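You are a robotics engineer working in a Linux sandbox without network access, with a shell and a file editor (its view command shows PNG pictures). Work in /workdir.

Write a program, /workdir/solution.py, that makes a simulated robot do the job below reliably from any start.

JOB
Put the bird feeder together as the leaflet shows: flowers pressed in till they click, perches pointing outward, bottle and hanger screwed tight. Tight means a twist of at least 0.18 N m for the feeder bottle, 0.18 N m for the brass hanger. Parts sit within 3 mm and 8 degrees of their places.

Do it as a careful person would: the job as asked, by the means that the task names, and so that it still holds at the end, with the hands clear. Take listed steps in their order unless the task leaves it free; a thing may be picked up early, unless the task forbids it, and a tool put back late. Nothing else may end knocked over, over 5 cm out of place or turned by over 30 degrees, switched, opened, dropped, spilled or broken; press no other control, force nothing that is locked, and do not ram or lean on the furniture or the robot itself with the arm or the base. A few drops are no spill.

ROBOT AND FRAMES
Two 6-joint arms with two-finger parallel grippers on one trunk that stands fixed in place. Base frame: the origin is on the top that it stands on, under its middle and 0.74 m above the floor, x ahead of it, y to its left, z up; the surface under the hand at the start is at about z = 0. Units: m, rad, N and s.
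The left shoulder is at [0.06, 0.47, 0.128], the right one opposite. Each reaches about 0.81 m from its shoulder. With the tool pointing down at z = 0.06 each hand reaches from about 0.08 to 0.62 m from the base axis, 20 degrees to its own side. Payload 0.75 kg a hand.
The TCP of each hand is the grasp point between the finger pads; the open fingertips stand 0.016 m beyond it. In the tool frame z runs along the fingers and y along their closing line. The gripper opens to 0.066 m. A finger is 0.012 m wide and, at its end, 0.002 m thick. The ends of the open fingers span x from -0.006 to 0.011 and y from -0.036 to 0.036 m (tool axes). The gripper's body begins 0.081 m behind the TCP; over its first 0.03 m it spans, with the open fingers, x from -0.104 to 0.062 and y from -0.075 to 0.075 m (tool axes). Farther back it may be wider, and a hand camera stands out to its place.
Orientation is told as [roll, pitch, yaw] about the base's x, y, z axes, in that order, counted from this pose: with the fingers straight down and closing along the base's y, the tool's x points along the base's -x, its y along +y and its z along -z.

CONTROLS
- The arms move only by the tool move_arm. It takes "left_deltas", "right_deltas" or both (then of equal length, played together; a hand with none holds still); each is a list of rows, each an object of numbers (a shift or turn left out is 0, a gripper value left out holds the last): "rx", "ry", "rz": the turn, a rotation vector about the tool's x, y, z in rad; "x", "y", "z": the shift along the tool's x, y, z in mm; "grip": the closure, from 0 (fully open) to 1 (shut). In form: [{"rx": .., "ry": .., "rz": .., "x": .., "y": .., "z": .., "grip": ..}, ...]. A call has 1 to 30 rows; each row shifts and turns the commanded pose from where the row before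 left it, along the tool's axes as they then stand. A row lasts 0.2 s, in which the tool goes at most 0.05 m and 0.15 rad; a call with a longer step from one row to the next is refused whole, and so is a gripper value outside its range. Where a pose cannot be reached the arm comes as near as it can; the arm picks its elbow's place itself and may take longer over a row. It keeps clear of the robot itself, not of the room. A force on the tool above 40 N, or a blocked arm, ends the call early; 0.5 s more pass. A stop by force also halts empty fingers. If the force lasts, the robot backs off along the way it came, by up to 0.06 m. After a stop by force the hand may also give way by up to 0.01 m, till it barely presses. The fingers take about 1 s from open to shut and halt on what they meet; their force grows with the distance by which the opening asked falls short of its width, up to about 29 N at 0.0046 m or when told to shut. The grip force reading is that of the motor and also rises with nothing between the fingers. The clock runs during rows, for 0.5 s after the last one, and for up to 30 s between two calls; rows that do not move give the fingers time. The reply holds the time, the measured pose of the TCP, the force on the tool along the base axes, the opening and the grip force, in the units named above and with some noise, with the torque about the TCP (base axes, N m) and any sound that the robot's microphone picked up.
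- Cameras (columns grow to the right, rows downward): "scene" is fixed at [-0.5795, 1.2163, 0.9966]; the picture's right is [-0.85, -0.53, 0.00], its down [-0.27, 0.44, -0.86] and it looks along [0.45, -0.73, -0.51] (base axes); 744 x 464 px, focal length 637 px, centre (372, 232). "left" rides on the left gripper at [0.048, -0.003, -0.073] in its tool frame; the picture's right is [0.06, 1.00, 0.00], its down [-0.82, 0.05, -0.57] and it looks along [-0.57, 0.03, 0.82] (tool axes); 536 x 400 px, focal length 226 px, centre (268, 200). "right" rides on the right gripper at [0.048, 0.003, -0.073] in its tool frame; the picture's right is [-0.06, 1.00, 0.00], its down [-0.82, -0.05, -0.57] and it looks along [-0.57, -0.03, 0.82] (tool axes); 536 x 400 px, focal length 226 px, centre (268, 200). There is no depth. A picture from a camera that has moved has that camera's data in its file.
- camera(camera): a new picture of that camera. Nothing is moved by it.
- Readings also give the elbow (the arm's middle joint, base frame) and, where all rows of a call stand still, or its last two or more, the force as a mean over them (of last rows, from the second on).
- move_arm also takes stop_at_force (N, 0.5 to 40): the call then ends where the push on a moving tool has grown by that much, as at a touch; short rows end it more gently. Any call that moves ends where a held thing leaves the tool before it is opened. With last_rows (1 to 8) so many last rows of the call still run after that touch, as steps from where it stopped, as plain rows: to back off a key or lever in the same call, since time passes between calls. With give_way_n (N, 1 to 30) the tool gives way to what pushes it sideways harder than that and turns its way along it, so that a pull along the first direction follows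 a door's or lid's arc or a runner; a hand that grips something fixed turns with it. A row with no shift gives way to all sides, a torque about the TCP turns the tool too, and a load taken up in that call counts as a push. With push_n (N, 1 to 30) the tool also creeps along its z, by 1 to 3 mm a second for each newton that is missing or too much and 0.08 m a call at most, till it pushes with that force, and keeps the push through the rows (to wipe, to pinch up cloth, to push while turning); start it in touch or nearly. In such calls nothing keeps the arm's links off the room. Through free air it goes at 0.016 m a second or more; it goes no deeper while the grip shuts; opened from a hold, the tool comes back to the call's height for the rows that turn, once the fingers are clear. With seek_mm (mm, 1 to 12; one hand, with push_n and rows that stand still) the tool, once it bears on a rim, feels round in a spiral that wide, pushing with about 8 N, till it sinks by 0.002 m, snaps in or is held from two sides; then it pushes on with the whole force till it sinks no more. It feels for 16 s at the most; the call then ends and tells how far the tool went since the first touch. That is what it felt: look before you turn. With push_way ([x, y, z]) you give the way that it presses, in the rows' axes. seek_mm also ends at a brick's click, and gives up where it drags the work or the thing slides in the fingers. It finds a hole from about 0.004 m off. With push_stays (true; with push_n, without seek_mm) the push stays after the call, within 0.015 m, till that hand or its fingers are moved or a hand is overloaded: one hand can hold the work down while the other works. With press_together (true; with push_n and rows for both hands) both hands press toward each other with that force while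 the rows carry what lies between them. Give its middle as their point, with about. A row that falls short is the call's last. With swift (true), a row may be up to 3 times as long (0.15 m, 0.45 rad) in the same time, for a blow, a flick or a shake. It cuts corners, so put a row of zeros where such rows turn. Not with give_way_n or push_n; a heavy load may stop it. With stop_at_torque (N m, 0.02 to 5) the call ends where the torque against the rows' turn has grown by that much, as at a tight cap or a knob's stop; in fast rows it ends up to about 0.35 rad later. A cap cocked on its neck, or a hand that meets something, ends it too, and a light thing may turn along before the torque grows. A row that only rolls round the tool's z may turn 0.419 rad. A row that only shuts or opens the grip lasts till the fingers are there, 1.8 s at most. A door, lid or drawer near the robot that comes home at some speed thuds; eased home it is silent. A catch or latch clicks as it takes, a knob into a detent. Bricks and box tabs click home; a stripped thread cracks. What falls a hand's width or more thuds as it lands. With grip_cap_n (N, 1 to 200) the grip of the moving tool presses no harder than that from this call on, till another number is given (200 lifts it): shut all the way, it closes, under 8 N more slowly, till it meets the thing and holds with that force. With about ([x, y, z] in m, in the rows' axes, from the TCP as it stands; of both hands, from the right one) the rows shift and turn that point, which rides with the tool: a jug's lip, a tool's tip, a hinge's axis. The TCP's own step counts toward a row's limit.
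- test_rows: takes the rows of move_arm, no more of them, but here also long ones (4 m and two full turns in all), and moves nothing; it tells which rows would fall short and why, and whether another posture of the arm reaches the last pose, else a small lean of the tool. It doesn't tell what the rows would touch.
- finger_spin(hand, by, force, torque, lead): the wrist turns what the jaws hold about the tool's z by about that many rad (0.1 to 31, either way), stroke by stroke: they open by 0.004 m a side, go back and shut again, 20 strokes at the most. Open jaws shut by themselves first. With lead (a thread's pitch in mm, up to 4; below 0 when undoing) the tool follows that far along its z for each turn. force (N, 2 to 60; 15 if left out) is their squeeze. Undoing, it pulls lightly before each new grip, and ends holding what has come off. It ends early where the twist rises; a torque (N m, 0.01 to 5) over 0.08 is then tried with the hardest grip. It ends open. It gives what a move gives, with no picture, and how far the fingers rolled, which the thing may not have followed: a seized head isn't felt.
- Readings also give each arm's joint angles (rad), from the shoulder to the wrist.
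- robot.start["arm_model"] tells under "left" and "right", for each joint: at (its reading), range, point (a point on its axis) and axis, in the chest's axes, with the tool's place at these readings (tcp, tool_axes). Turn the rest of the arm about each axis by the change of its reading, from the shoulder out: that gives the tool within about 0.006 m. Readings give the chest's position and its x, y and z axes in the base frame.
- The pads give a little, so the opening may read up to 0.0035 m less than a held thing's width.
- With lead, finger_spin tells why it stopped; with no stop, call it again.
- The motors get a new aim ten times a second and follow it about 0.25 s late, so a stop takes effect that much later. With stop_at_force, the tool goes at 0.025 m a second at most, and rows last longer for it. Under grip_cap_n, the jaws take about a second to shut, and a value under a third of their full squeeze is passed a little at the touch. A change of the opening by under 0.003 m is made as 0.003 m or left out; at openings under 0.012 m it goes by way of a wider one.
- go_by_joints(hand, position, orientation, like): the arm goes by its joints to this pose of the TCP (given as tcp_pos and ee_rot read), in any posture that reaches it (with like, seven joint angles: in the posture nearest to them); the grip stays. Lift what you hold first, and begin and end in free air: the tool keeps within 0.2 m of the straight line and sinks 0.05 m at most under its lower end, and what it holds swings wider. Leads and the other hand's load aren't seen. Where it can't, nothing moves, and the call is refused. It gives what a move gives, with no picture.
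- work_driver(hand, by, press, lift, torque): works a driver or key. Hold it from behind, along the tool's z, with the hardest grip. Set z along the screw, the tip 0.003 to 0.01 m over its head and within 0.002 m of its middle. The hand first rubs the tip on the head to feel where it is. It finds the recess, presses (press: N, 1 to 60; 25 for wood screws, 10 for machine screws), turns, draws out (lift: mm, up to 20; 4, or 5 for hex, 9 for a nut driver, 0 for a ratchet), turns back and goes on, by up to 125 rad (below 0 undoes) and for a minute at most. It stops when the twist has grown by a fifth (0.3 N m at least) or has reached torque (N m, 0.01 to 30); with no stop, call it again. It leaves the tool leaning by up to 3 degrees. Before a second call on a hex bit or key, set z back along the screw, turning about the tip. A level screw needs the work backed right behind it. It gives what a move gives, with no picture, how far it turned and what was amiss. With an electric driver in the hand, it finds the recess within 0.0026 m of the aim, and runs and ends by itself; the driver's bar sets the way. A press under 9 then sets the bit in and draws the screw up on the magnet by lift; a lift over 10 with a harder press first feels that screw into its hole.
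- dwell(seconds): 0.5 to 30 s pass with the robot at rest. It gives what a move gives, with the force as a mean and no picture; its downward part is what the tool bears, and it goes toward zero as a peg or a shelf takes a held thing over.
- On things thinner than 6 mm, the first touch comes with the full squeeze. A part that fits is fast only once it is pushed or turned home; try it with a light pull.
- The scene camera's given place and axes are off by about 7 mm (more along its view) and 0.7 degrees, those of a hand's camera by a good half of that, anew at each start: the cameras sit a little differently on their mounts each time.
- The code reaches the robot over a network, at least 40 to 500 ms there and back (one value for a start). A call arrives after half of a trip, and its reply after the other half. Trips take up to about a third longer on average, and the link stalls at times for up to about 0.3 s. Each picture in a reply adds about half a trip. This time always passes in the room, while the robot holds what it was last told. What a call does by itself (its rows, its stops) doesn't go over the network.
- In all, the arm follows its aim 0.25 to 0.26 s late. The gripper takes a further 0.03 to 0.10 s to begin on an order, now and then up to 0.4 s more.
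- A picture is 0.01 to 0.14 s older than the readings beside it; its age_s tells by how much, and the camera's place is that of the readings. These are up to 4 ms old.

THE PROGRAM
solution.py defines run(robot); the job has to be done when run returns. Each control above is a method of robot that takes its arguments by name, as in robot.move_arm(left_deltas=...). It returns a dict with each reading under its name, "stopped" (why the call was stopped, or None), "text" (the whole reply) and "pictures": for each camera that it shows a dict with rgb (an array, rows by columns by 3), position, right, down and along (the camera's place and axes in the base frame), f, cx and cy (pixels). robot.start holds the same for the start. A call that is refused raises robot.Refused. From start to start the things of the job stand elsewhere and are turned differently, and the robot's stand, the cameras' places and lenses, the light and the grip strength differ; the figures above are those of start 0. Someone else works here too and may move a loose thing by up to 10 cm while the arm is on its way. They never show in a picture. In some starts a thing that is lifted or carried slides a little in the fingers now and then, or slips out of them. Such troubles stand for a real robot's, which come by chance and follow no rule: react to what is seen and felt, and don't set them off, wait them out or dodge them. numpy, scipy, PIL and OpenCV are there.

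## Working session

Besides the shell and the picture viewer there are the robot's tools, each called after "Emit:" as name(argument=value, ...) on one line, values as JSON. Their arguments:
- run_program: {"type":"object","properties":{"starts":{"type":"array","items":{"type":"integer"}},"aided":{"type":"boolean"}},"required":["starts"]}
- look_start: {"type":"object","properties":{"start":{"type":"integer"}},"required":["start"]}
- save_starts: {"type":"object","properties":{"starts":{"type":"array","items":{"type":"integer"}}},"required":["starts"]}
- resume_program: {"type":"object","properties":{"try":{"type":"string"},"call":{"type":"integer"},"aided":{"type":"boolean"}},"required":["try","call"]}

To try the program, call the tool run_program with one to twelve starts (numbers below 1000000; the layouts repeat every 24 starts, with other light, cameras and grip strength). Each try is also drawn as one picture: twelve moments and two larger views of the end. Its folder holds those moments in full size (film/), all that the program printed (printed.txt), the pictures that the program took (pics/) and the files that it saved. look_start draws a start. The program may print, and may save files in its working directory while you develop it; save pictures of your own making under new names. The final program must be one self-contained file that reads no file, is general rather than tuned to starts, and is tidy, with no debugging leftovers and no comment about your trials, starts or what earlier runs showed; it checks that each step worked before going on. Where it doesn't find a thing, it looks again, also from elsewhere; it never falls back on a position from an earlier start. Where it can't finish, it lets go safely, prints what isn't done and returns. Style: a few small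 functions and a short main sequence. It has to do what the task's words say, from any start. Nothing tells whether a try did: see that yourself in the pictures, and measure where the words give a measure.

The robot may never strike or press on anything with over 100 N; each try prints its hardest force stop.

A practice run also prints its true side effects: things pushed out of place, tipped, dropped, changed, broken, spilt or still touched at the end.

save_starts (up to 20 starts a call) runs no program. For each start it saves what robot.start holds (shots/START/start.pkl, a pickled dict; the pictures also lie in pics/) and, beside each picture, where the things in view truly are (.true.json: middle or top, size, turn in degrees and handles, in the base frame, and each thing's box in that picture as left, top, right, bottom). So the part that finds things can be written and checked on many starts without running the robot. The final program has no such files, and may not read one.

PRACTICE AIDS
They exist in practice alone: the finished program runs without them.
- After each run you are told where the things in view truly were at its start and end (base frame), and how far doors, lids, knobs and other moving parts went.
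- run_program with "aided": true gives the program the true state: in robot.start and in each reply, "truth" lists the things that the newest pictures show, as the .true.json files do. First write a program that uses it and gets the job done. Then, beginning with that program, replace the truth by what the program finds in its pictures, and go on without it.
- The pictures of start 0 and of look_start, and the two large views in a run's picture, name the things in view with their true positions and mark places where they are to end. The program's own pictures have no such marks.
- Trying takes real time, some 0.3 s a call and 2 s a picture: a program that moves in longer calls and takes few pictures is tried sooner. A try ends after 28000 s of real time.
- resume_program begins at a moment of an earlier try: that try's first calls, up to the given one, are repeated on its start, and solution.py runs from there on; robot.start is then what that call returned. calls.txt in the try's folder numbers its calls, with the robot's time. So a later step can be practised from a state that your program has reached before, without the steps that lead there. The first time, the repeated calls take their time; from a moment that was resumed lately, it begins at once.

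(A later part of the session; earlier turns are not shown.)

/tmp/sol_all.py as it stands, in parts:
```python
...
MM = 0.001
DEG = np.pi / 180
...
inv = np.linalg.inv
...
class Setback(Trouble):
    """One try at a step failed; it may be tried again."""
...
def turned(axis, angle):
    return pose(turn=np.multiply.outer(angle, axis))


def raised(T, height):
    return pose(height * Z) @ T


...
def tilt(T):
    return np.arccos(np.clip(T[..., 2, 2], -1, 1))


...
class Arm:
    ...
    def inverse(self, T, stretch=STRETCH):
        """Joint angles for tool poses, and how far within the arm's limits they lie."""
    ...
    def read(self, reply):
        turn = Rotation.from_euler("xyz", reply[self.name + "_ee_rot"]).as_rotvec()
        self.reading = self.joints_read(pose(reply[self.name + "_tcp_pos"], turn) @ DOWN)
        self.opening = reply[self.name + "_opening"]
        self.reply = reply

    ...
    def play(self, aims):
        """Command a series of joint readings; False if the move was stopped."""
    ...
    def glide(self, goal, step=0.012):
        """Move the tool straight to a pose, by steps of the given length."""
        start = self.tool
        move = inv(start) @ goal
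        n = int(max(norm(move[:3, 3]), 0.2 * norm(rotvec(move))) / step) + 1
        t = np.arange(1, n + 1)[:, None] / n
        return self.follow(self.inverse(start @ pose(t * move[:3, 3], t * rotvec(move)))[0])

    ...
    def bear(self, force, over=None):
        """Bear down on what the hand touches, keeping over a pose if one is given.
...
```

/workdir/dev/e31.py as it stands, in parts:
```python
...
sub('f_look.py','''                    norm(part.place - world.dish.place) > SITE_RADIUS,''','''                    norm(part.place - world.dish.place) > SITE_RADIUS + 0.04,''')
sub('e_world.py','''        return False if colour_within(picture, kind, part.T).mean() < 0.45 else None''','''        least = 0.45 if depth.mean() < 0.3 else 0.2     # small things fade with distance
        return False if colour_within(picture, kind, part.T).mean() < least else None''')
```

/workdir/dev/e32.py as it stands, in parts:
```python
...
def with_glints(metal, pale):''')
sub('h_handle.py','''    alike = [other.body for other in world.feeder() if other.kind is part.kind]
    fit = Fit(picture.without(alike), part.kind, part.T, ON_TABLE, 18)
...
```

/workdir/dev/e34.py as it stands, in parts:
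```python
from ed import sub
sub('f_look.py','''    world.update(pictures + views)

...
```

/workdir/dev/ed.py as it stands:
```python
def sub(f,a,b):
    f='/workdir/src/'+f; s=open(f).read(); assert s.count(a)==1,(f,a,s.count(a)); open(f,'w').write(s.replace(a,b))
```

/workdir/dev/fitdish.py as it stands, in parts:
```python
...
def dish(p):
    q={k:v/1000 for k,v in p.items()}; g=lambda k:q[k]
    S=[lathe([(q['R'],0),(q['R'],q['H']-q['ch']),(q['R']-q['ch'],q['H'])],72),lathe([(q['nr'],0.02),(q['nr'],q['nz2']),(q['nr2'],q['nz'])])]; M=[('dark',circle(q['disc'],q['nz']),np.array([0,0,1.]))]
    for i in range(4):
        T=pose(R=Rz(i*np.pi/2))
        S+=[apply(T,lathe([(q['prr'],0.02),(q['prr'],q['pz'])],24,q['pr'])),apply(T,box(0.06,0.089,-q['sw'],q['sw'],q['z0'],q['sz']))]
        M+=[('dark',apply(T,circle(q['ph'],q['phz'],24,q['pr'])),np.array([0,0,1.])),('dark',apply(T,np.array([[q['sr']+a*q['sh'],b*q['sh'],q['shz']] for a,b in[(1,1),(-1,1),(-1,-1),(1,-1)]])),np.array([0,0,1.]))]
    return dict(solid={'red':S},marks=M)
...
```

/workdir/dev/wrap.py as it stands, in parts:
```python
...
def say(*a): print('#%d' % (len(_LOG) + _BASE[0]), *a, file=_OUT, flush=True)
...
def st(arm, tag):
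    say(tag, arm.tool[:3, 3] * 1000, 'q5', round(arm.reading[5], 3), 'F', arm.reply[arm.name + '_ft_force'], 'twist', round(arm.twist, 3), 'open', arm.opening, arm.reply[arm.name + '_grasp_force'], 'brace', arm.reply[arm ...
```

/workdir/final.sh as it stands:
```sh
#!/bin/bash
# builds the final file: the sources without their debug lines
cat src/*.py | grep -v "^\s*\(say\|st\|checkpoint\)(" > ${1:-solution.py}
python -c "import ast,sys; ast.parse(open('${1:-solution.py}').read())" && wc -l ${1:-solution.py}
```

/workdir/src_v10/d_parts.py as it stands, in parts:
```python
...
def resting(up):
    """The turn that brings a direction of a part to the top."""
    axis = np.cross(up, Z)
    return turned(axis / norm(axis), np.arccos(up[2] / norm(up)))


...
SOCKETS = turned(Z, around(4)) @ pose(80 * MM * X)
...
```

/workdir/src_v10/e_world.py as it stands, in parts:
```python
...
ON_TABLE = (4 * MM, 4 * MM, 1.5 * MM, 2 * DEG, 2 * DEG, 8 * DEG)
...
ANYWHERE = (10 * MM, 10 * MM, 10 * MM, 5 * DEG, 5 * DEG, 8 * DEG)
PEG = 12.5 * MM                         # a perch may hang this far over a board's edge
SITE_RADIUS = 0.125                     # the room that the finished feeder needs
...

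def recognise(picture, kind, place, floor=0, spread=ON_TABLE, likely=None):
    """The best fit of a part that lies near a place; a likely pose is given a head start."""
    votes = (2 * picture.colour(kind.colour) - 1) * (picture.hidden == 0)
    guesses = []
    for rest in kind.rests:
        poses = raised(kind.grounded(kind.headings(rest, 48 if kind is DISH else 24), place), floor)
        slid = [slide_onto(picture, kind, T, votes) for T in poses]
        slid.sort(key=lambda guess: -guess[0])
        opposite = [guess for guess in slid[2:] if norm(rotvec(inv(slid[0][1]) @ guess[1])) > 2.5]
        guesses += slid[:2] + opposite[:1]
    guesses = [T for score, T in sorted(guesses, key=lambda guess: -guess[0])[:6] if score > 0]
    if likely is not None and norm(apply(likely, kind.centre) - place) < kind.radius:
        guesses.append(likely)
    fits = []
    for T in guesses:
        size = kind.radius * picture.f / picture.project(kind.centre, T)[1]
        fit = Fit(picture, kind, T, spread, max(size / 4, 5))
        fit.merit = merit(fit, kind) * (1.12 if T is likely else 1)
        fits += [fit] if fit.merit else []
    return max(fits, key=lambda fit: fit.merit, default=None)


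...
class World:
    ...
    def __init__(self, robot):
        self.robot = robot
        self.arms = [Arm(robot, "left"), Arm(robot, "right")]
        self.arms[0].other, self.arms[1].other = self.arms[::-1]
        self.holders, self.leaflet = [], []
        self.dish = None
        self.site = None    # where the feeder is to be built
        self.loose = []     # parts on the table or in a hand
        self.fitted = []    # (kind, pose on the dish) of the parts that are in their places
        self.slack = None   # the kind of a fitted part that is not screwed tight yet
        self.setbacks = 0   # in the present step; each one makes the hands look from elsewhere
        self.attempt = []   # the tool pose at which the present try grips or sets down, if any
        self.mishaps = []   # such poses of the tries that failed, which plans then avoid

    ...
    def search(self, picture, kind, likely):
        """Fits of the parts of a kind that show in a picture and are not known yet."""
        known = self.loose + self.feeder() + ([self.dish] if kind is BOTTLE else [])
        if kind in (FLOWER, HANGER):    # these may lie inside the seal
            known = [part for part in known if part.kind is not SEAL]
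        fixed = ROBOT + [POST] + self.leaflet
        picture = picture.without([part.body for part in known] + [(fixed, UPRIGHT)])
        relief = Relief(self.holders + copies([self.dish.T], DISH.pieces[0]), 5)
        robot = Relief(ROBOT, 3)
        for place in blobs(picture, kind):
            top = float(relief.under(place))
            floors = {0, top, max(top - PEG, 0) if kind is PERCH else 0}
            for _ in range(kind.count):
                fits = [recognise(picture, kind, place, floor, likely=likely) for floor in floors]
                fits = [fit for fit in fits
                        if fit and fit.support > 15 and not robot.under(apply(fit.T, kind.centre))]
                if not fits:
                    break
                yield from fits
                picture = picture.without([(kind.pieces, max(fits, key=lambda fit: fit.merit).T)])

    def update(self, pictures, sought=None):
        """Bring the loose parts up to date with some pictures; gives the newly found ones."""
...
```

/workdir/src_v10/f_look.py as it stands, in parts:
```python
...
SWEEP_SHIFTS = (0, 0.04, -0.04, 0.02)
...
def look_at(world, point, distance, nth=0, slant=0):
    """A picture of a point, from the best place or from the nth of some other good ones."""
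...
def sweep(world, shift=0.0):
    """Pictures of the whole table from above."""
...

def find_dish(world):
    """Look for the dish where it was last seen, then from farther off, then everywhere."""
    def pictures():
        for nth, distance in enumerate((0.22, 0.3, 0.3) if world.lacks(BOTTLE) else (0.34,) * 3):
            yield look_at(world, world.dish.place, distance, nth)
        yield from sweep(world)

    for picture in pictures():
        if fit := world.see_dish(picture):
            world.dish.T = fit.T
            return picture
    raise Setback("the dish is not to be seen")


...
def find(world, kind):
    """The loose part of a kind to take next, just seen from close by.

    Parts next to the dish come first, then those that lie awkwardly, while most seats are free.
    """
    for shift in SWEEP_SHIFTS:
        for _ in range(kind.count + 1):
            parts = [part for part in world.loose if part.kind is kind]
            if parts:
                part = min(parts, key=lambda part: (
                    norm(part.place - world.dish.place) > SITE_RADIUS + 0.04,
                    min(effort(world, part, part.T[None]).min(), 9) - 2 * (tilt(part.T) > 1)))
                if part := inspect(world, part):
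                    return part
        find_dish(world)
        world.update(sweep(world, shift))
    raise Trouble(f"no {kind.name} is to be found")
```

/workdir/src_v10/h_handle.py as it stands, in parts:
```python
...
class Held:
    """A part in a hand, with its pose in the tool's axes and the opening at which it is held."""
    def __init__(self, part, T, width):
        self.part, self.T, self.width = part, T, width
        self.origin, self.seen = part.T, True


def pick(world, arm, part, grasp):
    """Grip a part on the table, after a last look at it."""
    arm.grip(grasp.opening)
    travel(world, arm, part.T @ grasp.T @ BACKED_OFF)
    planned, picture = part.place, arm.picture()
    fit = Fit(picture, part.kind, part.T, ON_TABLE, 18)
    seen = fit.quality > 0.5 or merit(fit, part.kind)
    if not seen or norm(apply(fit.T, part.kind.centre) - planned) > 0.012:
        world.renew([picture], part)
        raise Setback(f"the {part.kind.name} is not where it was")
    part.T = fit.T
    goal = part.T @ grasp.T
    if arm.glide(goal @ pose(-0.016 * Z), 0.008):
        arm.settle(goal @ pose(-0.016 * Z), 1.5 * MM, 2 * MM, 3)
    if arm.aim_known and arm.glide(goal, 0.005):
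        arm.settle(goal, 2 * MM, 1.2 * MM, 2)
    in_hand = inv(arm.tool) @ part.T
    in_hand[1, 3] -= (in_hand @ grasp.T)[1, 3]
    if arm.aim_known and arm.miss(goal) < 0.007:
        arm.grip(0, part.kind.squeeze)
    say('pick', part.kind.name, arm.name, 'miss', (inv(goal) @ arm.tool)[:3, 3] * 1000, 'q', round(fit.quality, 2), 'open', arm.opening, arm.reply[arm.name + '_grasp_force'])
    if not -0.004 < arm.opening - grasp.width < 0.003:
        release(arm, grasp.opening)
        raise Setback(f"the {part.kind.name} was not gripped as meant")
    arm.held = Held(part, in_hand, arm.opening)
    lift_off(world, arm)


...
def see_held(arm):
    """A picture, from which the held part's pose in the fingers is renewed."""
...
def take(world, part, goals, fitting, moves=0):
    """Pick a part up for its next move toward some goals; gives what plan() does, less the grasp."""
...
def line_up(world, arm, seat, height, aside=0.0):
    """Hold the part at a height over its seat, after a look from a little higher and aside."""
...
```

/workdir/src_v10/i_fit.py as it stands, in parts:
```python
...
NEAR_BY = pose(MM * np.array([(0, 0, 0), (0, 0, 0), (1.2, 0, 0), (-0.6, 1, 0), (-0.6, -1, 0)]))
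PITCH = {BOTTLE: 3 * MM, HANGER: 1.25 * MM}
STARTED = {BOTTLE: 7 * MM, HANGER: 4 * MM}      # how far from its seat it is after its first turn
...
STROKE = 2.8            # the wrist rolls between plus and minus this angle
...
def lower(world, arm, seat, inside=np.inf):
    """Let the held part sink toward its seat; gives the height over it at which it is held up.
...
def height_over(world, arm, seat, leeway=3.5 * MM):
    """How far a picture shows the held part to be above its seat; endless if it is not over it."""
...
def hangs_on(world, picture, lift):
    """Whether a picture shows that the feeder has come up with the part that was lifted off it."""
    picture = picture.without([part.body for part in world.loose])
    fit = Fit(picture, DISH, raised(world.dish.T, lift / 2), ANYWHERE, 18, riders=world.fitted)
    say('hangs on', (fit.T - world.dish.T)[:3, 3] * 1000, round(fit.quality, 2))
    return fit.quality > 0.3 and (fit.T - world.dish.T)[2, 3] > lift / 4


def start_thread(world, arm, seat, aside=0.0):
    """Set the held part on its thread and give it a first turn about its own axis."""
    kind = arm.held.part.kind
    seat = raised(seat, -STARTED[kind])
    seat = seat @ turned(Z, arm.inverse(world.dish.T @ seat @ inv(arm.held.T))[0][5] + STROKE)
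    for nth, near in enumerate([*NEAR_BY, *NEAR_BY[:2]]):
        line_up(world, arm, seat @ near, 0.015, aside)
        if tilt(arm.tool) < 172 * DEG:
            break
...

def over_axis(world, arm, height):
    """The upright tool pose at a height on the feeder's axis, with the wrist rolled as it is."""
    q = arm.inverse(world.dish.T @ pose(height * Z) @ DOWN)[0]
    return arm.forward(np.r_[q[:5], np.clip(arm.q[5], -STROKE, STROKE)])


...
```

View /workdir/v.png

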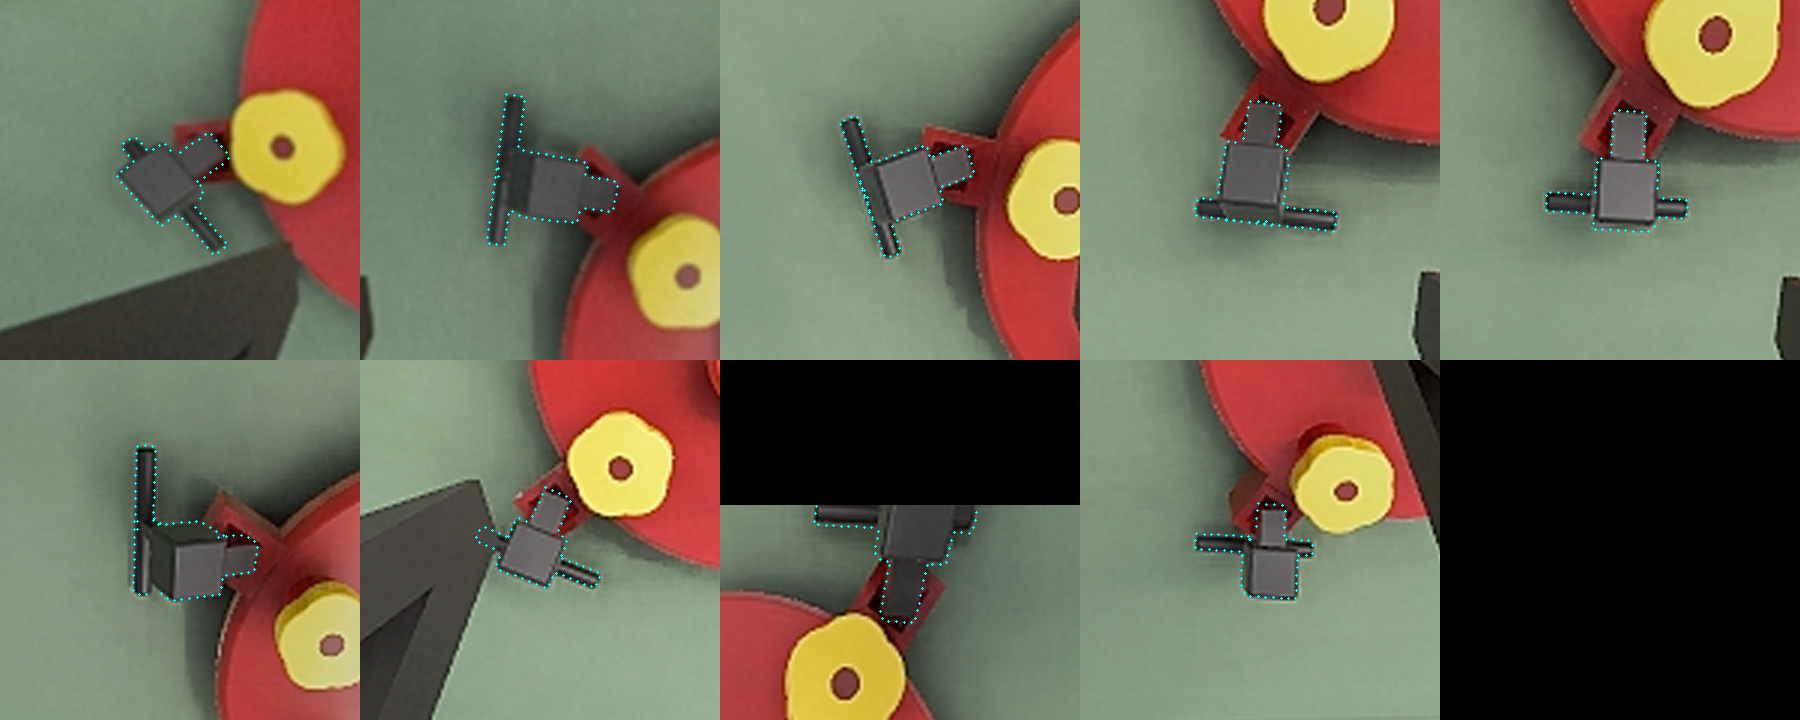

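```bash
cd /workdir/dev; cat pr.py; cat resume.txt; cat ../mk.sh; cat > e61.py <<'E'
from ed import sub
sub('e_world.py','''def recognise(picture, kind, place, floor=0, spread=ON_TABLE, likely=None):''','''def recognise(picture, kind, place, floor=0, spread=ON_TABLE, likely=None, any_slant=False):''')
sub('e_world.py','''    for rest in kind.rests:
        poses = raised(''','''    for rest in SLANTS if any_slant else kind.rests:
        poses = raised(''')
sub('e_world.py','''PEG = 12.5 * MM ''','''SLANTS = [resting((np.sin(tip) * np.cos(2.4 * n), np.sin(tip) * np.sin(2.4 * n), np.cos(tip)))
          for n, tip in enumerate(np.arccos(np.linspace(-0.98, 0.98, 100)))]    # spread all round
PEG = 12.5 * MM ''')
sub('e_world.py','''                fits = [recognise(picture, kind, place, floor, likely=likely) for floor in floors]
''','''                fits = [recognise(picture, kind, place, floor, ON_TABLE, likely, kind is self.propped)
                        for floor in floors]
''')
sub('e_world.py','''        self.setbacks = 0   #''','''        self.propped = None     # the kind of a lost part that may lean on something, at any slant
        self.setbacks = 0   #''')
sub('f_look.py','''    for shift in SWEEP_SHIFTS:
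        for _ in range(kind.count + 1):''','''    for nth, shift in enumerate(SWEEP_SHIFTS):
        for _ in range(kind.count + 1):''')
sub('f_look.py','''        find_dish(world)
        world.update(sweep(world, shift))
''','''        find_dish(world)
        world.propped = kind if nth else None
        round_dish = [look_at(world, T[:3, 3], 0.2, nth - 1) for T in world.dish.T @ SOCKETS if nth]
        world.update(round_dish + sweep(world, shift))
''')
sub('h_handle.py','''    arm.held = Held(part, in_hand, arm.opening)
''','''    arm.held, world.propped = Held(part, in_hand, arm.opening), None
''')
sub('h_handle.py','''        self.origin, self.seen = part.T, True
''','''        self.origin, self.seen = part.T, True

    @property
    def upright(self):
        return self.seen and tilt(self.part.T) < 12 * DEG
''')
s=open('/workdir/src/i_fit.py').read()
a=s.index('def start_thread'); b=s.index('def over_axis')
s=s[:a]+'''def first_turn(world, arm, seat):
    """Turn the held part about its own axis; False, with it lifted, if its thread does not take."""
    pitch, start, before = PITCH[arm.held.part.kind], arm.aim, arm.tool
    turns = turned(Z, -np.linspace(0, STROKE - arm.aim[5], 41)[1:])
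    aims = start + arm.inverse(before @ arm.held.T @ turns @ inv(arm.held.T))[0] - arm.q
    arm.play(aims)
    st(arm, 'first turn')
    sunk, twist = (before - arm.tool)[2, 3], arm.twist
    down = height_over(world, arm, seat) < 0.008 or sunk > 0.6 * pitch
    led = 0.6 * pitch < sunk < pitch + 2 * MM
    if twist <= 0.2 and (led or (down and arm.held.upright)):
        return True
    arm.play([*aims[::-1], start])
    arm.glide(raised(arm.tool, 0.012), 0.003)
    taken = hangs_on(world, see_held(arm), 0.012)
    if taken:
        arm.play([*np.linspace(arm.aim, start, 7)[1:], *aims])
    return taken


def start_thread(world, arm, seat, aside=0.0):
    """Set the held part on its thread and give it a first turn."""
    kind = arm.held.part.kind
    seat = raised(seat, -STARTED[kind])
    seat = seat @ turned(Z, arm.inverse(world.dish.T @ seat @ inv(arm.held.T))[0][5] + STROKE)
    for nth, near in enumerate([*NEAR_BY, *NEAR_BY[:2]]):
        line_up(world, arm, seat @ near, 0.015, aside)
        if tilt(arm.tool) < 172 * DEG:
            break
        lower(world, arm, seat)
        arm.bear(8)
        height = (arm.tool @ arm.held.T - world.dish.T @ seat)[2, 3]
        say('borne height', height * 1000)
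        if nth < 4 and height > STARTED[kind] + PITCH[kind] + 0.7 * MM:
            arm.glide(raised(arm.tool, 0.012), 0.003)       # on the thread's tip it might keel over
        elif first_turn(world, arm, seat):
            arm.bear(0)
            return
        elif not arm.held.upright:
            break
    raise Setback(f"the thread of the {kind.name} does not take")


'''+s[b:]
open('/workdir/src/i_fit.py','w').write(s)
E
python e61.py; diff -r ../src ../src_v10 | head -150; grep -n "^SOCKETS" -A3 ../src/d_parts.py
```

```text
RESUME = open('/workdir/dev/resume.txt').read().strip()
def probe(robot):
    if robot.start['t'] < 1: return _run(robot)
    world, = restore(robot, RESUME)
    for arm in world.arms: arm.robot = robot
    try:
        assemble(world)
        print("The feeder is put together.")
    except (Trouble, robot.Refused) as trouble:
        say('TROUBLE', trouble)
    withdraw(world)
029_start113/ck_seal0.pkl
#!/bin/bash
# mk.sh [probe...]: solution.py = sources + development wrapper
cd /workdir; cat src/*.py dev/wrap.py "$@" > solution.py; python -m py_compile solution.py
diff -r ../src/e_world.py ../src_v10/e_world.py
6,7d5
< SLANTS = [resting((np.sin(tip) * np.cos(2.4 * n), np.sin(tip) * np.sin(2.4 * n), np.cos(tip)))
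<           for n, tip in enumerate(np.arccos(np.linspace(-0.98, 0.98, 100)))]    # spread all round
119c117
< def recognise(picture, kind, place, floor=0, spread=ON_TABLE, likely=None, any_slant=False):
---
> def recognise(picture, kind, place, floor=0, spread=ON_TABLE, likely=None):
123c121
<     for rest in SLANTS if any_slant else kind.rests:
---
>     for rest in kind.rests:
214d211
<         self.propped = None     # the kind of a lost part that may lean on something, at any slant
281,282c278
<                 fits = [recognise(picture, kind, place, floor, ON_TABLE, likely, kind is self.propped)
<                         for floor in floors]
---
>                 fits = [recognise(picture, kind, place, floor, likely=likely) for floor in floors]
diff -r ../src/f_look.py ../src_v10/f_look.py
205c205
<     for nth, shift in enumerate(SWEEP_SHIFTS):
---
>     for shift in SWEEP_SHIFTS:
215,217c215
<         world.propped = kind if nth else None
<         round_dish = [look_at(world, T[:3, 3], 0.2, nth - 1) for T in world.dish.T @ SOCKETS if nth]
<         world.update(round_dish + sweep(world, shift))
---
>         world.update(sweep(world, shift))
diff -r ../src/h_handle.py ../src_v10/h_handle.py
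16,19d15
<     @property
<     def upright(self):
<         return self.seen and tilt(self.part.T) < 12 * DEG
< 
45c41
<     arm.held, world.propped = Held(part, in_hand, arm.opening), None
---
>     arm.held = Held(part, in_hand, arm.opening)
diff -r ../src/i_fit.py ../src_v10/i_fit.py
121,140d120
< def first_turn(world, arm, seat):
<     """Turn the held part about its own axis; False, with it lifted, if its thread does not take."""
<     pitch, start, before = PITCH[arm.held.part.kind], arm.aim, arm.tool
<     turns = turned(Z, -np.linspace(0, STROKE - arm.aim[5], 41)[1:])
<     aims = start + arm.inverse(before @ arm.held.T @ turns @ inv(arm.held.T))[0] - arm.q
<     arm.play(aims)
<     st(arm, 'first turn')
<     sunk, twist = (before - arm.tool)[2, 3], arm.twist
<     down = height_over(world, arm, seat) < 0.008 or sunk > 0.6 * pitch
<     led = 0.6 * pitch < sunk < pitch + 2 * MM
<     if twist <= 0.2 and (led or (down and arm.held.upright)):
<         return True
<     arm.play([*aims[::-1], start])
<     arm.glide(raised(arm.tool, 0.012), 0.003)
<     taken = hangs_on(world, see_held(arm), 0.012)
<     if taken:
<         arm.play([*np.linspace(arm.aim, start, 7)[1:], *aims])
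<     return taken
< 
< 
142c122
<     """Set the held part on its thread and give it a first turn."""
---
>     """Set the held part on its thread and give it a first turn about its own axis."""
152,154c132,135
<         height = (arm.tool @ arm.held.T - world.dish.T @ seat)[2, 3]
<         say('borne height', height * 1000)
<         if nth < 4 and height > STARTED[kind] + PITCH[kind] + 0.7 * MM:
---
>         part, start, before = arm.tool @ arm.held.T, arm.aim, arm.tool[2, 3]
>         st(arm, 'borne')
>         say('borne height', (part - world.dish.T @ seat)[2, 3] * 1000)
>         if nth < 4 and (part - world.dish.T @ seat)[2, 3] > STARTED[kind] + PITCH[kind] + 0.7 * MM:
156,160c137,155
<         elif first_turn(world, arm, seat):
<             arm.bear(0)
<             return
<         elif not arm.held.upright:
<             break
---
>             continue
>         turns = turned(Z, -np.linspace(0, STROKE - arm.aim[5], 41)[1:])
>         aims = start + arm.inverse(part @ turns @ inv(arm.held.T))[0] - arm.q
>         arm.play(aims)
>         st(arm, 'first turn')
>         sunk, twist = before - arm.tool[2, 3], arm.twist
>         down = height_over(world, arm, seat) < 0.008 or sunk > 0.6 * PITCH[kind]
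>         upright = arm.held.seen and tilt(arm.held.part.T) < 12 * DEG
>         led = 0.6 * PITCH[kind] < sunk < PITCH[kind] + 2 * MM
>         if twist > 0.2 or not (led or (down and upright)):
>             arm.play([*aims[::-1], start])
>             arm.glide(raised(arm.tool, 0.012), 0.003)
>             if not hangs_on(world, see_held(arm), 0.012):
>                 if upright:
>                     continue
>                 break
>             arm.play([*np.linspace(arm.aim, start, 7)[1:], *aims])
>         arm.bear(0)
>         return
72:SOCKETS = turned(Z, around(4)) @ pose(80 * MM * X)
73-FLIPS, CROSSWISE = around(2), around(2) + 90 * DEG
74-FLATS = np.radians([22.5, 157.5, 202.5, 337.5])     # the hanger's nut grips like an octagon
75-ON_AXIS, SHALLOW = (3, 0, 0), (0, 0, -3)
```

```bash
cd /workdir; cp runs/034_start148/ck_perch3.pkl runs/034_start148/ck_keep.pkl; echo 034_start148/ck_keep.pkl > dev/resume.txt; (echo "World.propped = None"; cat dev/pr.py) > dev/pr2.py; ./mk.sh dev/pr2.py; grep -n "def restore" -A12 dev/wrap.py
```

```text
35:def restore(robot, path):
36-    u = _pk.Unpickler(open('/workdir/runs/' + path, 'rb')); u.persistent_load = lambda p: robot if p[0] == 'robot' else globals()[p[1]]
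37-    _BASE[0], state = u.load(); return state
38-_FITS = []
39-_pi, _fi = Picture.__init__, Fit.__init__
40-def _pinit(s, *a): _pi(s, *a); s.number = len(_LOG) + _BASE[0]
41-def _finit(s, picture, kind, *a, **k):
42-    _fi(s, picture, kind, *a, **k)
43-    if s.quality > .3: _FITS.append((picture.number, kind.name, np.float32(picture.view @ s.T), s.quality, s.support))
44-Picture.__init__, Fit.__init__ = _pinit, _finit
45-_run = globals().get('run')
46-def run(robot):
47-    r = _Rec(robot); t0 = _time.process_time()
```

Emit:
resume_program(try="034_start148", call=421)

```text
start 148: the program ran to its end; ended at 1645 s after 500 calls; force stops 0; side effects: none; picture: runs/035_start148/film.png
truly, at the start (base frame, m): feeder dish middle [0.308, -0.006, 0.022], turned -20.0 degrees; black perch middle [0.442, -0.406, 0.008], turned 131.0 degrees; black perch middle [0.486, -0.184, 0.008], turned -87.0 degrees; black perch middle [0.14, -0.278, 0.023], turned 37.0 degrees; black perch middle [0.343, -0.337, 0.015], turned -179.0 degrees; white seal middle [0.191, 0.234, 0.005], turned -76.0 degrees; green ant moat middle [0.079, 0.281, 0.011], turned -44.0 degrees; yellow flower middle [0.435, 0.194, 0.013], turned 156.0 degrees; yellow flower middle [0.474, 0.148, 0.013], turned 33.0 degrees; yellow flower middle [0.468, 0.239, 0.013], turned 49.0 degrees; feeder bottle middle [0.259, 0.447, 0.029], turned 41.0 degrees; brass hanger middle [0.203, -0.434, 0.009], turned 11.0 degrees; perch holder middle [0.247, -0.254, 0.009], turned -66.0 degrees; flower holder middle [0.359, 0.264, 0.008], turned -114.0 degrees; leaflet middle [0.712, 0.075, 0.133], turned -98.0 degrees
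truly, at the end (base frame, m): feeder dish middle [0.219, -0.014, 0.022], turned 126.0 degrees; black perch middle [0.142, -0.069, 0.025], turned -144.0 degrees; black perch middle [0.164, 0.064, 0.025], turned 126.0 degrees; black perch middle [0.275, -0.091, 0.025], turned -54.0 degrees; black perch middle [0.296, 0.042, 0.025], turned 38.0 degrees; white seal middle [0.22, -0.013, 0.028], turned -55.0 degrees; green ant moat middle [0.219, -0.014, 0.169], turned 169.0 degrees; yellow flower middle [0.19, 0.027, 0.039], turned 1.0 degrees; yellow flower middle [0.179, -0.043, 0.039], turned -22.0 degrees; yellow flower middle [0.248, -0.054, 0.039], turned 129.0 degrees; yellow flower middle [0.26, 0.015, 0.039], turned 139.0 degrees; feeder bottle middle [0.219, -0.014, 0.111], turned -61.0 degrees; brass hanger middle [0.219, -0.014, 0.203], turned 3.0 degrees; flower holder middle [0.359, 0.264, 0.008], turned -114.0 degrees; perch holder middle [0.247, -0.254, 0.009], turned -66.0 degrees
Perch 4 of 4 is on.
Seal 1 of 1 is on.
Bottle 1 of 1 is on.
The bottle is tight, at a twist of 0.53 N m.
Moat 1 of 1 is on.
Hanger 1 of 1 is on.
The hanger is tight, at a twist of 0.29 N m.
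The feeder is put together.
calls 500 pics 88 t 1644.7 cpu 106 MB 238
```

```bash
cd /workdir; grep -v "stroke\|regrip" runs/035_start148/out.txt | cut -c1-170 | head -60
```

```text
#421 CHECKPOINT perch3 421
#507 plan perch [304.28 -62.83  18.65] 64 right tilts 4 34 None [ 360.2  -108.03    1.49]
#513 pick perch right miss [-0.39 -0.67 -0.3 ] q 0.79 open 0.0148 32.7
#513 close 3 0
#516 held perch [0.75 0.24 0.44] [-0.09  0.31 -0.41] q 0.86 111 111 open 0.0148
#518 put [-0.78  0.89 -0.87] [5.1, 11.0, 2.3]
#525 plan perch [ 371.02 -123.21    7.73] 26 right tilts 26 0 0 [290.2  -61.45  10.64]
#531 pick perch right miss [ 0.32  0.64 -0.54] q 0.86 open 0.0148 32.8
#531 close 0 0
#534 held perch [-0.22  0.33 -0.26] [-0.01 -0.15  0.24] q 0.76 61 61 open 0.0148
#534 dish [ 0.47 -0.54  0.56] [-0.25  0.15  0.15] 0.69 160
#536 lined [-0.07 -0.75 -0.37]
#545 lower [ 0.16 -0.04  0.6 ] [1.1, 0.8, 7.8] 0
#547 held perch [ 0.14  0.01 -0.05] [ 0.01 -0.13 -0.01] q 0.69 55 55 open 0.0148
#547 over [ 0.04 -0.05  0.71] [-0.24 -0.13 -0.04]
#550 in place perch [-0.08 -0.3   0.14] [0.04 0.63 0.1 ] 0.75 89 colour 0.75 dish 0.74
#554 in place perch [-0.04 -0.29 -0.08] [ 0.11 -0.01 -0.23] 0.31 11 colour 0.41 dish 0.67
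#556 in place perch [ 0.59  0.14 -1.74] [0.22 1.01 0.32] 0.72 73 colour 0.73 dish 0.72
#556 in place perch [0.03 0.15 0.14] [0.1  1.16 0.19] 0.64 55 colour 0.68 dish 0.66
#556 in place perch [-0.15 -0.22  0.27] [ 0.24 -0.08  2.54] 0.75 79 colour 0.68 dish 0.67
#556 in place perch [-0.04  0.04  0.33] [-0.04  0.59  0.29] 0.7 57 colour 0.65 dish 0.67
#556 CHECKPOINT seal0 556
#559 plan seal [193.71 232.73   6.62] 0 left tilts 0 0 0 [225.37 -13.2   24.72]
#567 pick seal left miss [-0.96 -0.78 -0.29] q 0.78 open 0.0461 7.8
#567 close 0 0
#570 held seal [ 0.63 -0.33 -0.14] [ 0.03 -0.01  0.82] q 0.8 172 172 open 0.0461
#570 dish [0.88 0.33 0.65] [ 0.31 -0.04  0.27] 0.58 259
#572 lined [ 0.07 -0.06 -0.4 ]
#583 lower [0.16 0.24 0.52] [-2.8, 5.0, 5.4] 0
#585 held seal [-0.13  0.01  1.09] [-0.07 -4.81  1.28] q 0.46 85 98 open 0.0461
#585 over [ 0.54  0.16 -0.75] [ 0.56 -4.7  -1.38]
#588 in place seal [0.01 0.2  1.15] [ 0.2  -0.76  0.63] 0.43 90 colour 0.66 dish 0.59
#589 in place seal [-0.06  0.18  1.19] [ 0.33 -0.98  0.37] 0.43 91 colour 0.66 dish 0.59
#589 CHECKPOINT bottle0 589
#593 plan bottle [260.48 445.39  27.38] 91 left tilts 34 60 None [265. 445.   0.]
#599 pick bottle left miss [-0.25 -1.43 -1.26] q 0.57 open 0.056 33.1
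#599 close 0 0
#602 held bottle [-0.28 -0.4  -1.08] [-0.07  0.39  0.12] q 0.66 246 246 open 0.056
#604 put [ 2.42 -0.89  0.57] [0.0, 2.0, 8.3]
#608 plan bottle [265.74 446.56  76.59] 0 left tilts 0 0 0 [225.16 -13.85  39.67]
#615 pick bottle left miss [ 0.59  0.14 -0.4 ] q 0.6 open 0.0561 32.6
#615 close 0 0
#620 held bottle [ 1.26 -0.36 -1.1 ] [-0.2   0.18 -0.86] q 0.47 146 146 open 0.0561
#620 dish [ 0.14  0.37 -0.53] [-0.04 -0.27 -0.13] 0.71 202
#626 lined [-0.52 -0.5  -1.12]
#630 lower [-1.36 -0.6  10.12] [3.3, -13.1, 12.0] 0
#631 borne height 10.225197425392928
#633 first turn [224.73 -13.56 149.14] q5 2.793 F [1.4, -7.5, 14.1] twist 0.041 open 0.056 32.5 brace [-0.1, 1.1, 0.2]
#634 held bottle [ 0.26 -0.12 -0.91] [ 0.43  0.52 -0.87] q 0.56 181 181 open 0.056
#634 over [-0.9 -0.8  6.6] [-0.41  0.5  41.57]
#638 in place bottle [-0.61  0.14 -0.24] [0.07 0.32 0.68] 0.5 117 colour 0.97 dish 0.62
#643 dish [-0.82 -0.44  0.21] [ 0.03 -0.18 -0.32] 0.61 304
#655 dish [-0.1  -0.27  0.25] [-0.03 -0.07 -0.06] 0.59 383
#668 dish [ 0.39 -1.32 -0.  ] [0.02 0.02 0.27] 0.58 378
#682 in place perch [-0.3   0.15 -0.87] [0.19 0.17 0.47] 0.6 45 colour 0.55 dish 0.7
#682 in place perch [ 0.06  0.61 -0.11] [-0.68  0.53  0.29] 0.66 44 colour 0.61 dish 0.7
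#682 in place perch [-0.06  0.25 -0.51] [0.09 0.35 2.71] 0.69 44 colour 0.64 dish 0.7
#682 in place perch [0.49 0.21 0.95] [-0.12  0.2   1.39] 0.63 35 colour 0.64 dish 0.7
#692 on top right 20 [-0.49  0.95  1.5 ] True
#693 bear 8 [ 0.13 -0.07  0.78] [-5.9, -7.9, 9.2]
```

View /workdir/runs/035_start148/film.png

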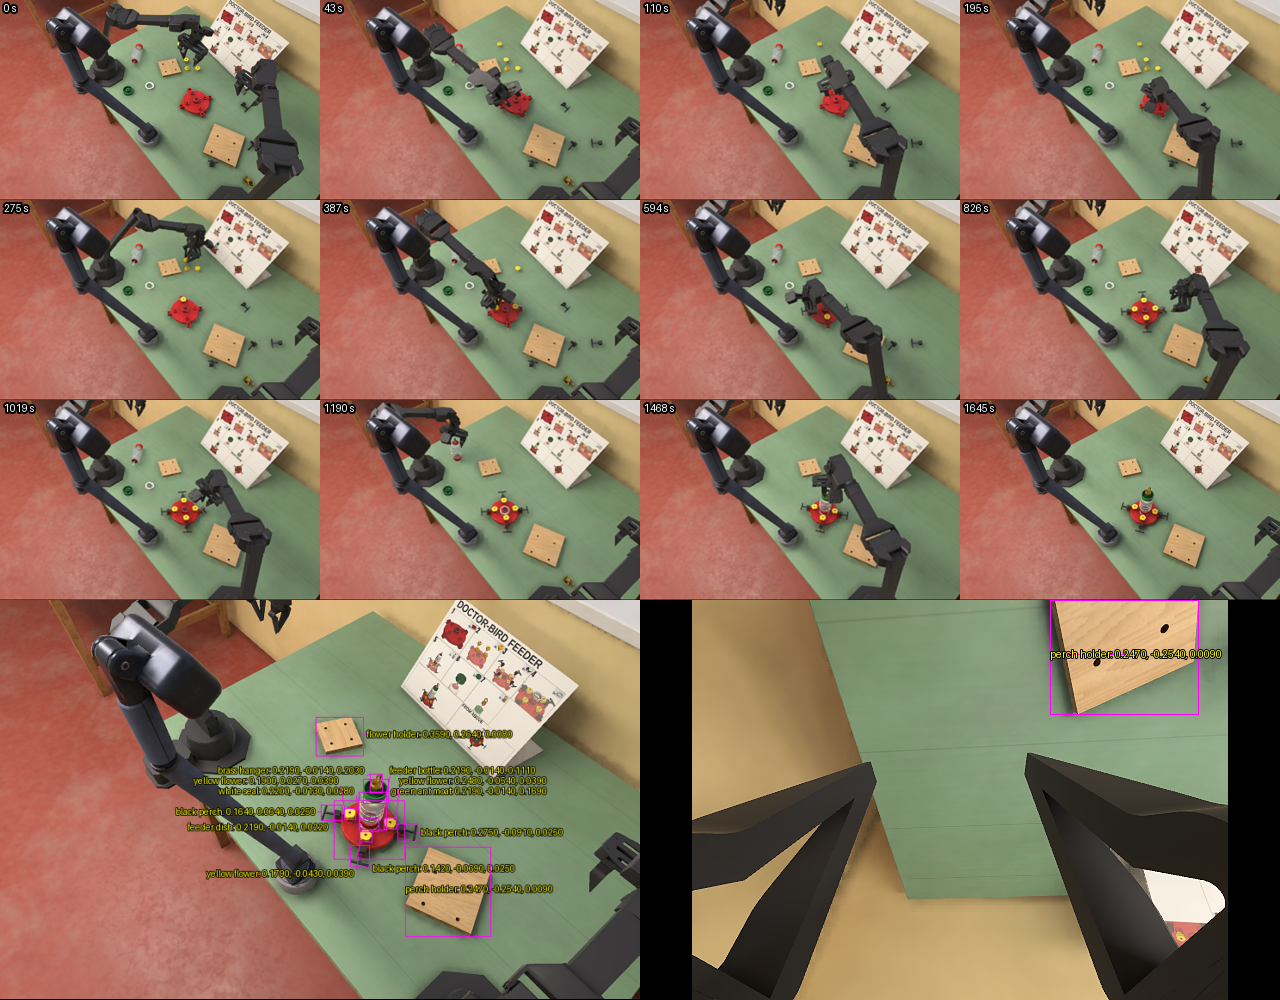

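```bash
cd /workdir; cp -r src src_v11; ./final.sh; cp solution.py final_v11.py; wc -l solution.py; grep -n "say(\|st(arm\|checkpoint\|open(\|pickle\|/workdir\|traceback" solution.py; python -m pyflakes solution.py 2>&1 | head; head -40 solution.py; grep -n "#" solution.py | grep -v "^[0-9]*:# ---" | cut -c1-150; uptime; ls -l --time-style=full-iso runs/035_start148 | head -20; ls -l --time-style=full-iso runs/035_start148/pics | sed -n '2p;20p;40p;60p;80p;$p'; ps aux --sort=-%cpu | head -5
```

```text
1967 solution.py
1967 solution.py
python3.13: No module named pyflakes
"""Put the bird feeder together with two arms, guided by their hand cameras.

Poses are 4x4 matrices in the base frame; shapes are lists of convex point sets.
"""
import contextlib
import copy
import functools
import itertools

import cv2
import numpy as np
from scipy.optimize import least_squares
from scipy.spatial import ConvexHull
from scipy.spatial.transform import Rotation

MM = 0.001
DEG = np.pi / 180
X, Y, Z = np.eye(3)
inv = np.linalg.inv
norm = np.linalg.norm


class Trouble(Exception):
    """A step could not be done."""


class Setback(Trouble):
    """One try at a step failed; it may be tried again."""


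class Blocked(Setback):
    """A part cannot be gripped or brought to its goal as things lie."""


# ---------------------------------------------------------------- geometry

def pose(shift=(0, 0, 0), turn=(0, 0, 0)):
    """Pose, or stack of poses, from shifts and rotation vectors."""
    shift, turn = np.broadcast_arrays(np.asarray(shift, float), np.asarray(turn, float))
    T = np.zeros(shift.shape[:-1] + (4, 4))
106:DOWN = turned(Y, np.pi)                 # the tool's axes at roll = pitch = yaw = 0
111:STRETCH = 0.598                         # farthest the wrist is sent from the shoulder
112:SLIP = np.array([2, 3, 4, 5, 5, 5]) * 0.001     # the least that each joint moves by
113:STIFFNESS = np.array([150, 275, 240, 50, 50, 15])   # of the joints, in N m per rad
114:DRAG = 8.5                              # more upward force than the joints' friction accounts for
148:    residue = np.eye(4)     # what was rounded off the last row
149:    played = 0              # rows since the last move by the joints
158:        self.trim = np.zeros(6)         # learnt part of each joint's lag
161:        self.balance = np.float32(1)    # colour balance of its camera
360:# Each colour is judged from log(red / green), log(blue / green) and brightness,
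361:# after the picture is balanced so that the table top has a fixed colour.
577:PAD = np.array([3, 0, 12]) * MM         # where the fingers bear on a part, in the tool's axes
578:ROUND = 99                              # how often a round part repeats in a full turn
579:GAP = 6 * MM                            # room beside each finger before it closes
604:        self.clarity = clarity      # the least quality of a fit that counts as a sighting
647:FLATS = np.radians([22.5, 157.5, 202.5, 337.5])     # the hanger's nut grips like an octagon
710:SPOT = Kind(        # a place to touch with the fingertips
722:          for n, tip in enumerate(np.arccos(np.linspace(-0.98, 0.98, 100)))]    # spread all round
723:PEG = 12.5 * MM                         # a perch may hang this far over a board's edge
724:SITE_RADIUS = 0.125                     # the room that the finished feeder needs
729:GUARDED = copies(       # the arms refuse to come any nearer to their own feet
794:        self.votes = 0      # how much the colours in all pictures speak for it
925:        self.site = None    # where the feeder is to be built
926:        self.loose = []     # parts on the table or in a hand
927:        self.fitted = []    # (kind, pose on the dish) of the parts that are in their places
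928:        self.slack = None   # the kind of a fitted part that is not screwed tight yet
929:        self.propped = None     # the kind of a lost part that may lean on something, at any slant
930:        self.setbacks = 0   # in the present step; each one makes the hands look from elsewhere
931:        self.attempt = []   # the tool pose at which the present try grips or sets down, if any
932:        self.mishaps = []   # such poses of the tries that failed, which plans then avoid
960:        turns = [0] if self.lacks(BOTTLE) else np.arange(-30, 46, 15) * DEG   # screwing may turn it
980:        least = 0.45 if depth.mean() < 0.3 else 0.2     # small things fade with distance
986:        if kind in (FLOWER, HANGER):    # these may lie inside the seal
1013:            # From above, these two look much the same when reversed, so a known pose is preferred.
1058:            stretch = STRETCH - np.minimum(0.3 * lifts, 0.013)  # a straight arm feels false forces
1259:BACKED_OFF = pose(-0.04 * Z)            # the hand comes and leaves along its fingers
1260:SIGHT = np.array([-0.47, 0, 0.88])      # from the camera to the fingertips, in the tool's axes
1261:REGRASP = 3.0                           # the cost of putting a part down on its way
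1431:    if slid.quality < 0.6 and kind is not FLOWER:       # a flower's swing does not show
1533:STARTED = {BOTTLE: 7 * MM, HANGER: 4 * MM}      # how far from its seat it is after its first turn
1534:CLUTCH = {BOTTLE: 20, HANGER: 200}              # a squeeze that slips before the thread strips
1535:ROLL = {BOTTLE: 1.06, HANGER: 0.3}              # the turn between two readings of the twist
1536:STROKE = 2.8            # the wrist rolls between plus and minus this angle
1537:TIGHT = 0.26            # the twist to reach: 0.18 N m, the wrist's own friction and a margin
1674:            arm.glide(raised(arm.tool, 0.012), 0.003)       # on the thread's tip it might keel over
1737:        return (world.fitted[-1][1] @ grasp.T)[2, 3] + 2.5 * MM    # the fingers creep down
1812:SEATS = {       # in the leaflet's order; threaded parts as they sit after their first turn
1965:    except Exception as trouble:        # whatever stops the job, the hands let go safely
 08:22:37 up 21:41,  0 users,  load average: 0.11, 0.06, 0.03
total 26448
-rw-r--r-- 1 agent agent    19311 1970-01-01 00:00:00.000000000 +0000 calls.txt
-rw-r--r-- 1 agent agent    10414 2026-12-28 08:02:31.494715323 +0000 ck_bottle0.pkl
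-rw-r--r-- 1 agent agent    10266 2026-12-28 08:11:01.473576756 +0000 ck_hanger0.pkl
-rw-r--r-- 1 agent agent    10183 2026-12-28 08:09:05.275342173 +0000 ck_moat0.pkl
-rw-r--r-- 1 agent agent    10451 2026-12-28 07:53:29.883627019 +0000 ck_perch3.pkl
-rw-r--r-- 1 agent agent    10322 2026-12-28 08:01:04.499407754 +0000 ck_seal0.pkl
drwxr-xr-x 2 agent agent     4096 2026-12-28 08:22:03.777618190 +0000 film
-rw-r--r-- 1 agent agent  1553520 1970-01-01 00:00:00.000000000 +0000 film.png
-rw-r--r-- 1 agent agent    55161 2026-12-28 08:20:55.865621240 +0000 fits.pkl
-rw-r--r-- 1 agent agent    17430 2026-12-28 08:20:42.617621835 +0000 out.txt
drwxr-xr-x 2 agent agent    12288 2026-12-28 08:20:40.657289461 +0000 pics
-rw-r--r-- 1 agent agent      260 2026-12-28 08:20:55.865621240 +0000 printed.txt
-rw-r--r-- 1 agent agent 25246953 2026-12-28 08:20:55.861621240 +0000 rec.pkl
-rw-r--r-- 1 agent agent    97670 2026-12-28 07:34:56.054700642 +0000 solution.py
-rw-r--r-- 1 agent agent    201 1970-01-01 00:00:00.000000000 +0000 467_right.json
-rw-r--r-- 1 agent agent    194 1970-01-01 00:00:00.000000000 +0000 488_left.json
-rw-r--r-- 1 agent agent    198 1970-01-01 00:00:00.000000000 +0000 510_right.json
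-rw-r--r-- 1 agent agent    196 1970-01-01 00:00:00.000000000 +0000 532_left.json
-rw-r--r-- 1 agent agent    198 1970-01-01 00:00:00.000000000 +0000 555_right.json
-rw-r--r-- 1 agent agent 289977 1970-01-01 00:00:00.000000000 +0000 978_right.png
USER       PID %CPU %MEM    VSZ   RSS TTY      STAT START   TIME COMMAND
root         1  0.4  0.4  69160 16380 ?        S<Ll Dec27   6:17 /process_api --firecracker-init --addr 0.0.0.0:2024 --max-ws-buffer-size 32768 --block-local-connections --log-vsock-port 5002 --control-vsock-port 5001 --listen-vsock-port 2024 --tcp-readiness-only --auth-required
root     17568  0.4  0.0      0     0 ?        I    Dec27   5:56 [kdamond.0]
root     10913  0.0  0.0      0     0 ?        I    06:37   0:01 [kworker/0:2-virtio_vsock]
```

```bash
cd /workdir/runs; for r in 034_start144 034_start145 034_start149 034_start154 034_start155 030_* 028_*; do echo "$r: $(for f in solution.py ck_flower0.pkl ck_seal0.pkl ck_bottle0.pkl ck_moat0.pkl ck_hanger0.pkl out.txt; do [ -e $r/$f ] && date -u -r $r/$f +%H:%M:%S || echo -; done | tr '\n' ' ')"; done; for r in 034_*; do echo $r $(date -u -r $r/ck_flower0.pkl +%H:%M:%S) $(date -u -r $r/out.txt +%H:%M:%S); done
```

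```text
034_start144: 06:38:54 06:49:54 07:05:11 07:07:09 07:13:15 07:14:56 07:24:57 
034_start145: 06:37:45 06:48:30 07:01:20 07:02:39 07:12:04 07:14:33 07:24:25 
034_start149: 06:37:46 06:47:35 07:02:11 07:03:36 07:09:51 07:12:11 07:21:20 
034_start154: 06:39:02 06:46:50 07:02:16 07:05:14 07:12:19 07:14:30 07:23:17 
034_start155: 06:39:02 06:47:16 07:03:12 07:04:58 07:13:23 07:15:28 07:25:51 
030_start113: 03:37:17 - - - - - 03:53:43 
028_start104: 01:56:12 02:01:47 - - - - 02:08:08 
028_start42: 01:55:41 02:04:45 - - - - 02:10:37 
028_start46: 01:55:41 02:01:53 - - - - 02:07:30 
028_start68: 01:55:37 02:02:44 - - - - 02:10:46 
028_start97: 01:55:40 02:03:11 - - - - 02:10:34 
028_start98: 01:56:09 02:01:41 - - - - 02:07:13 
034_start144 06:49:54 07:24:57
034_start145 06:48:30 07:24:25
034_start146 06:47:21 07:24:48
034_start147 06:45:51 07:24:31
034_start148 06:46:55 07:13:25
034_start149 06:47:35 07:21:20
034_start150 06:46:44 07:25:16
034_start151 06:49:39 07:26:28
034_start152 06:46:59 07:24:29
034_start153 06:46:38 07:19:58
034_start154 06:46:50 07:23:17
034_start155 06:47:16 07:25:51
```

```bash
cd /workdir/dev; python - <<'E'
from ed import sub
sub('f_look.py','''        world.propped = kind if nth else None
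        round_dish = [look_at(world, T[:3, 3], 0.2, nth - 1) for T in world.dish.T @ SOCKETS if nth]
        world.update(round_dish + sweep(world, shift))
''','''        world.propped, pictures = None, []
        if nth:
            world.propped = kind
            pictures = [look_at(world, T[:3, 3], 0.2, nth - 1) for T in world.dish.T @ SOCKETS]
        world.update(pictures + sweep(world, shift))
''')
E
cd ..; ./final.sh; python - <<'E'
import ast,builtins,re,collections
src=open('/workdir/solution.py').read(); tree=ast.parse(src)
ns={}; exec(compile(src,'solution.py','exec'),ns)
words=collections.Counter(re.findall(r'\w+',src))
defs=[n.name for n in ast.walk(tree) if isinstance(n,(ast.FunctionDef,ast.ClassDef))]+[k for k in ns if not k.startswith('__')]
print('unused',sorted({d for d in defs if words[d]<2}))
import symtable
def walk(t):
    for s in t.get_symbols():
        if s.is_global() and s.is_referenced() and s.get_name() not in ns and not hasattr(builtins,s.get_name()): print('undefined',t.get_name(),s.get_name())
    for c in t.get_children(): walk(c)
walk(symtable.symtable(src,'s','exec'))
for f in ast.walk(tree):
    if isinstance(f,ast.FunctionDef):
        st={n.id for n in ast.walk(f) if isinstance(n,ast.Name) and isinstance(n.ctx,ast.Store)}|{a.arg for a in f.args.args}
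        ld={n.id for n in ast.walk(f) if isinstance(n,ast.Name) and isinstance(n.ctx,ast.Load)}
        if st-ld-{'_','self'}: print('unused local',f.name,st-ld-{'_','self'})
attrs=collections.Counter(n.attr for n in ast.walk(tree) if isinstance(n,ast.Attribute) and isinstance(n.ctx,ast.Load))
print('attrs never read',{n.attr for n in ast.walk(tree) if isinstance(n,ast.Attribute) and isinstance(n.ctx,ast.Store) and not attrs[n.attr]})
print('long',[(i+1,len(l)) for i,l in enumerate(src.split('\n')) if len(l)>106])
print([l for l in src.split('\n') if 'print(' in l])
E
sed -n '/^def find(/,/^# ----/p' solution.py; rm -rf src_v11; cp -r src src_v11; cp solution.py final_v11.py
```

```text
1969 solution.py
unused ['run']
undefined top mark
undefined top n
undefined top tip
undefined top slide
undefined top swing
undefined top roll
attrs never read set()
long [(252, 107), (965, 109), (1230, 107)]
['                print(f"The {kind.name} is tight, at a twist of {twist:.2f} N m.")', '    print(f"{kind.name.capitalize()} {kind.count - world.lacks(kind)} of {kind.count} is on.")', '            print("Setback:", setback)', '            print("While withdrawing:", trouble)', '        print("The feeder is put together.")', '        print(f"Stopped: {trouble}. Not done: {left_undone(world)}.")']
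def find(world, kind):
    """The loose part of a kind to take next, just seen from close by.

    Parts next to the dish come first, then those that lie awkwardly, while most seats are free.
    """
    for nth, shift in enumerate(SWEEP_SHIFTS):
        for _ in range(kind.count + 1):
            parts = [part for part in world.loose if part.kind is kind]
            if parts:
                part = min(parts, key=lambda part: (
                    norm(part.place - world.dish.place) > SITE_RADIUS + 0.04,
                    min(effort(world, part, part.T[None]).min(), 9) - 2 * (tilt(part.T) > 1)))
                if part := inspect(world, part):
                    return part
        find_dish(world)
        world.propped, pictures = None, []
        if nth:
            world.propped = kind
            pictures = [look_at(world, T[:3, 3], 0.2, nth - 1) for T in world.dish.T @ SOCKETS]
        world.update(pictures + sweep(world, shift))
    raise Trouble(f"no {kind.name} is to be found")


# ---------------------------------------------------------------- planning
```

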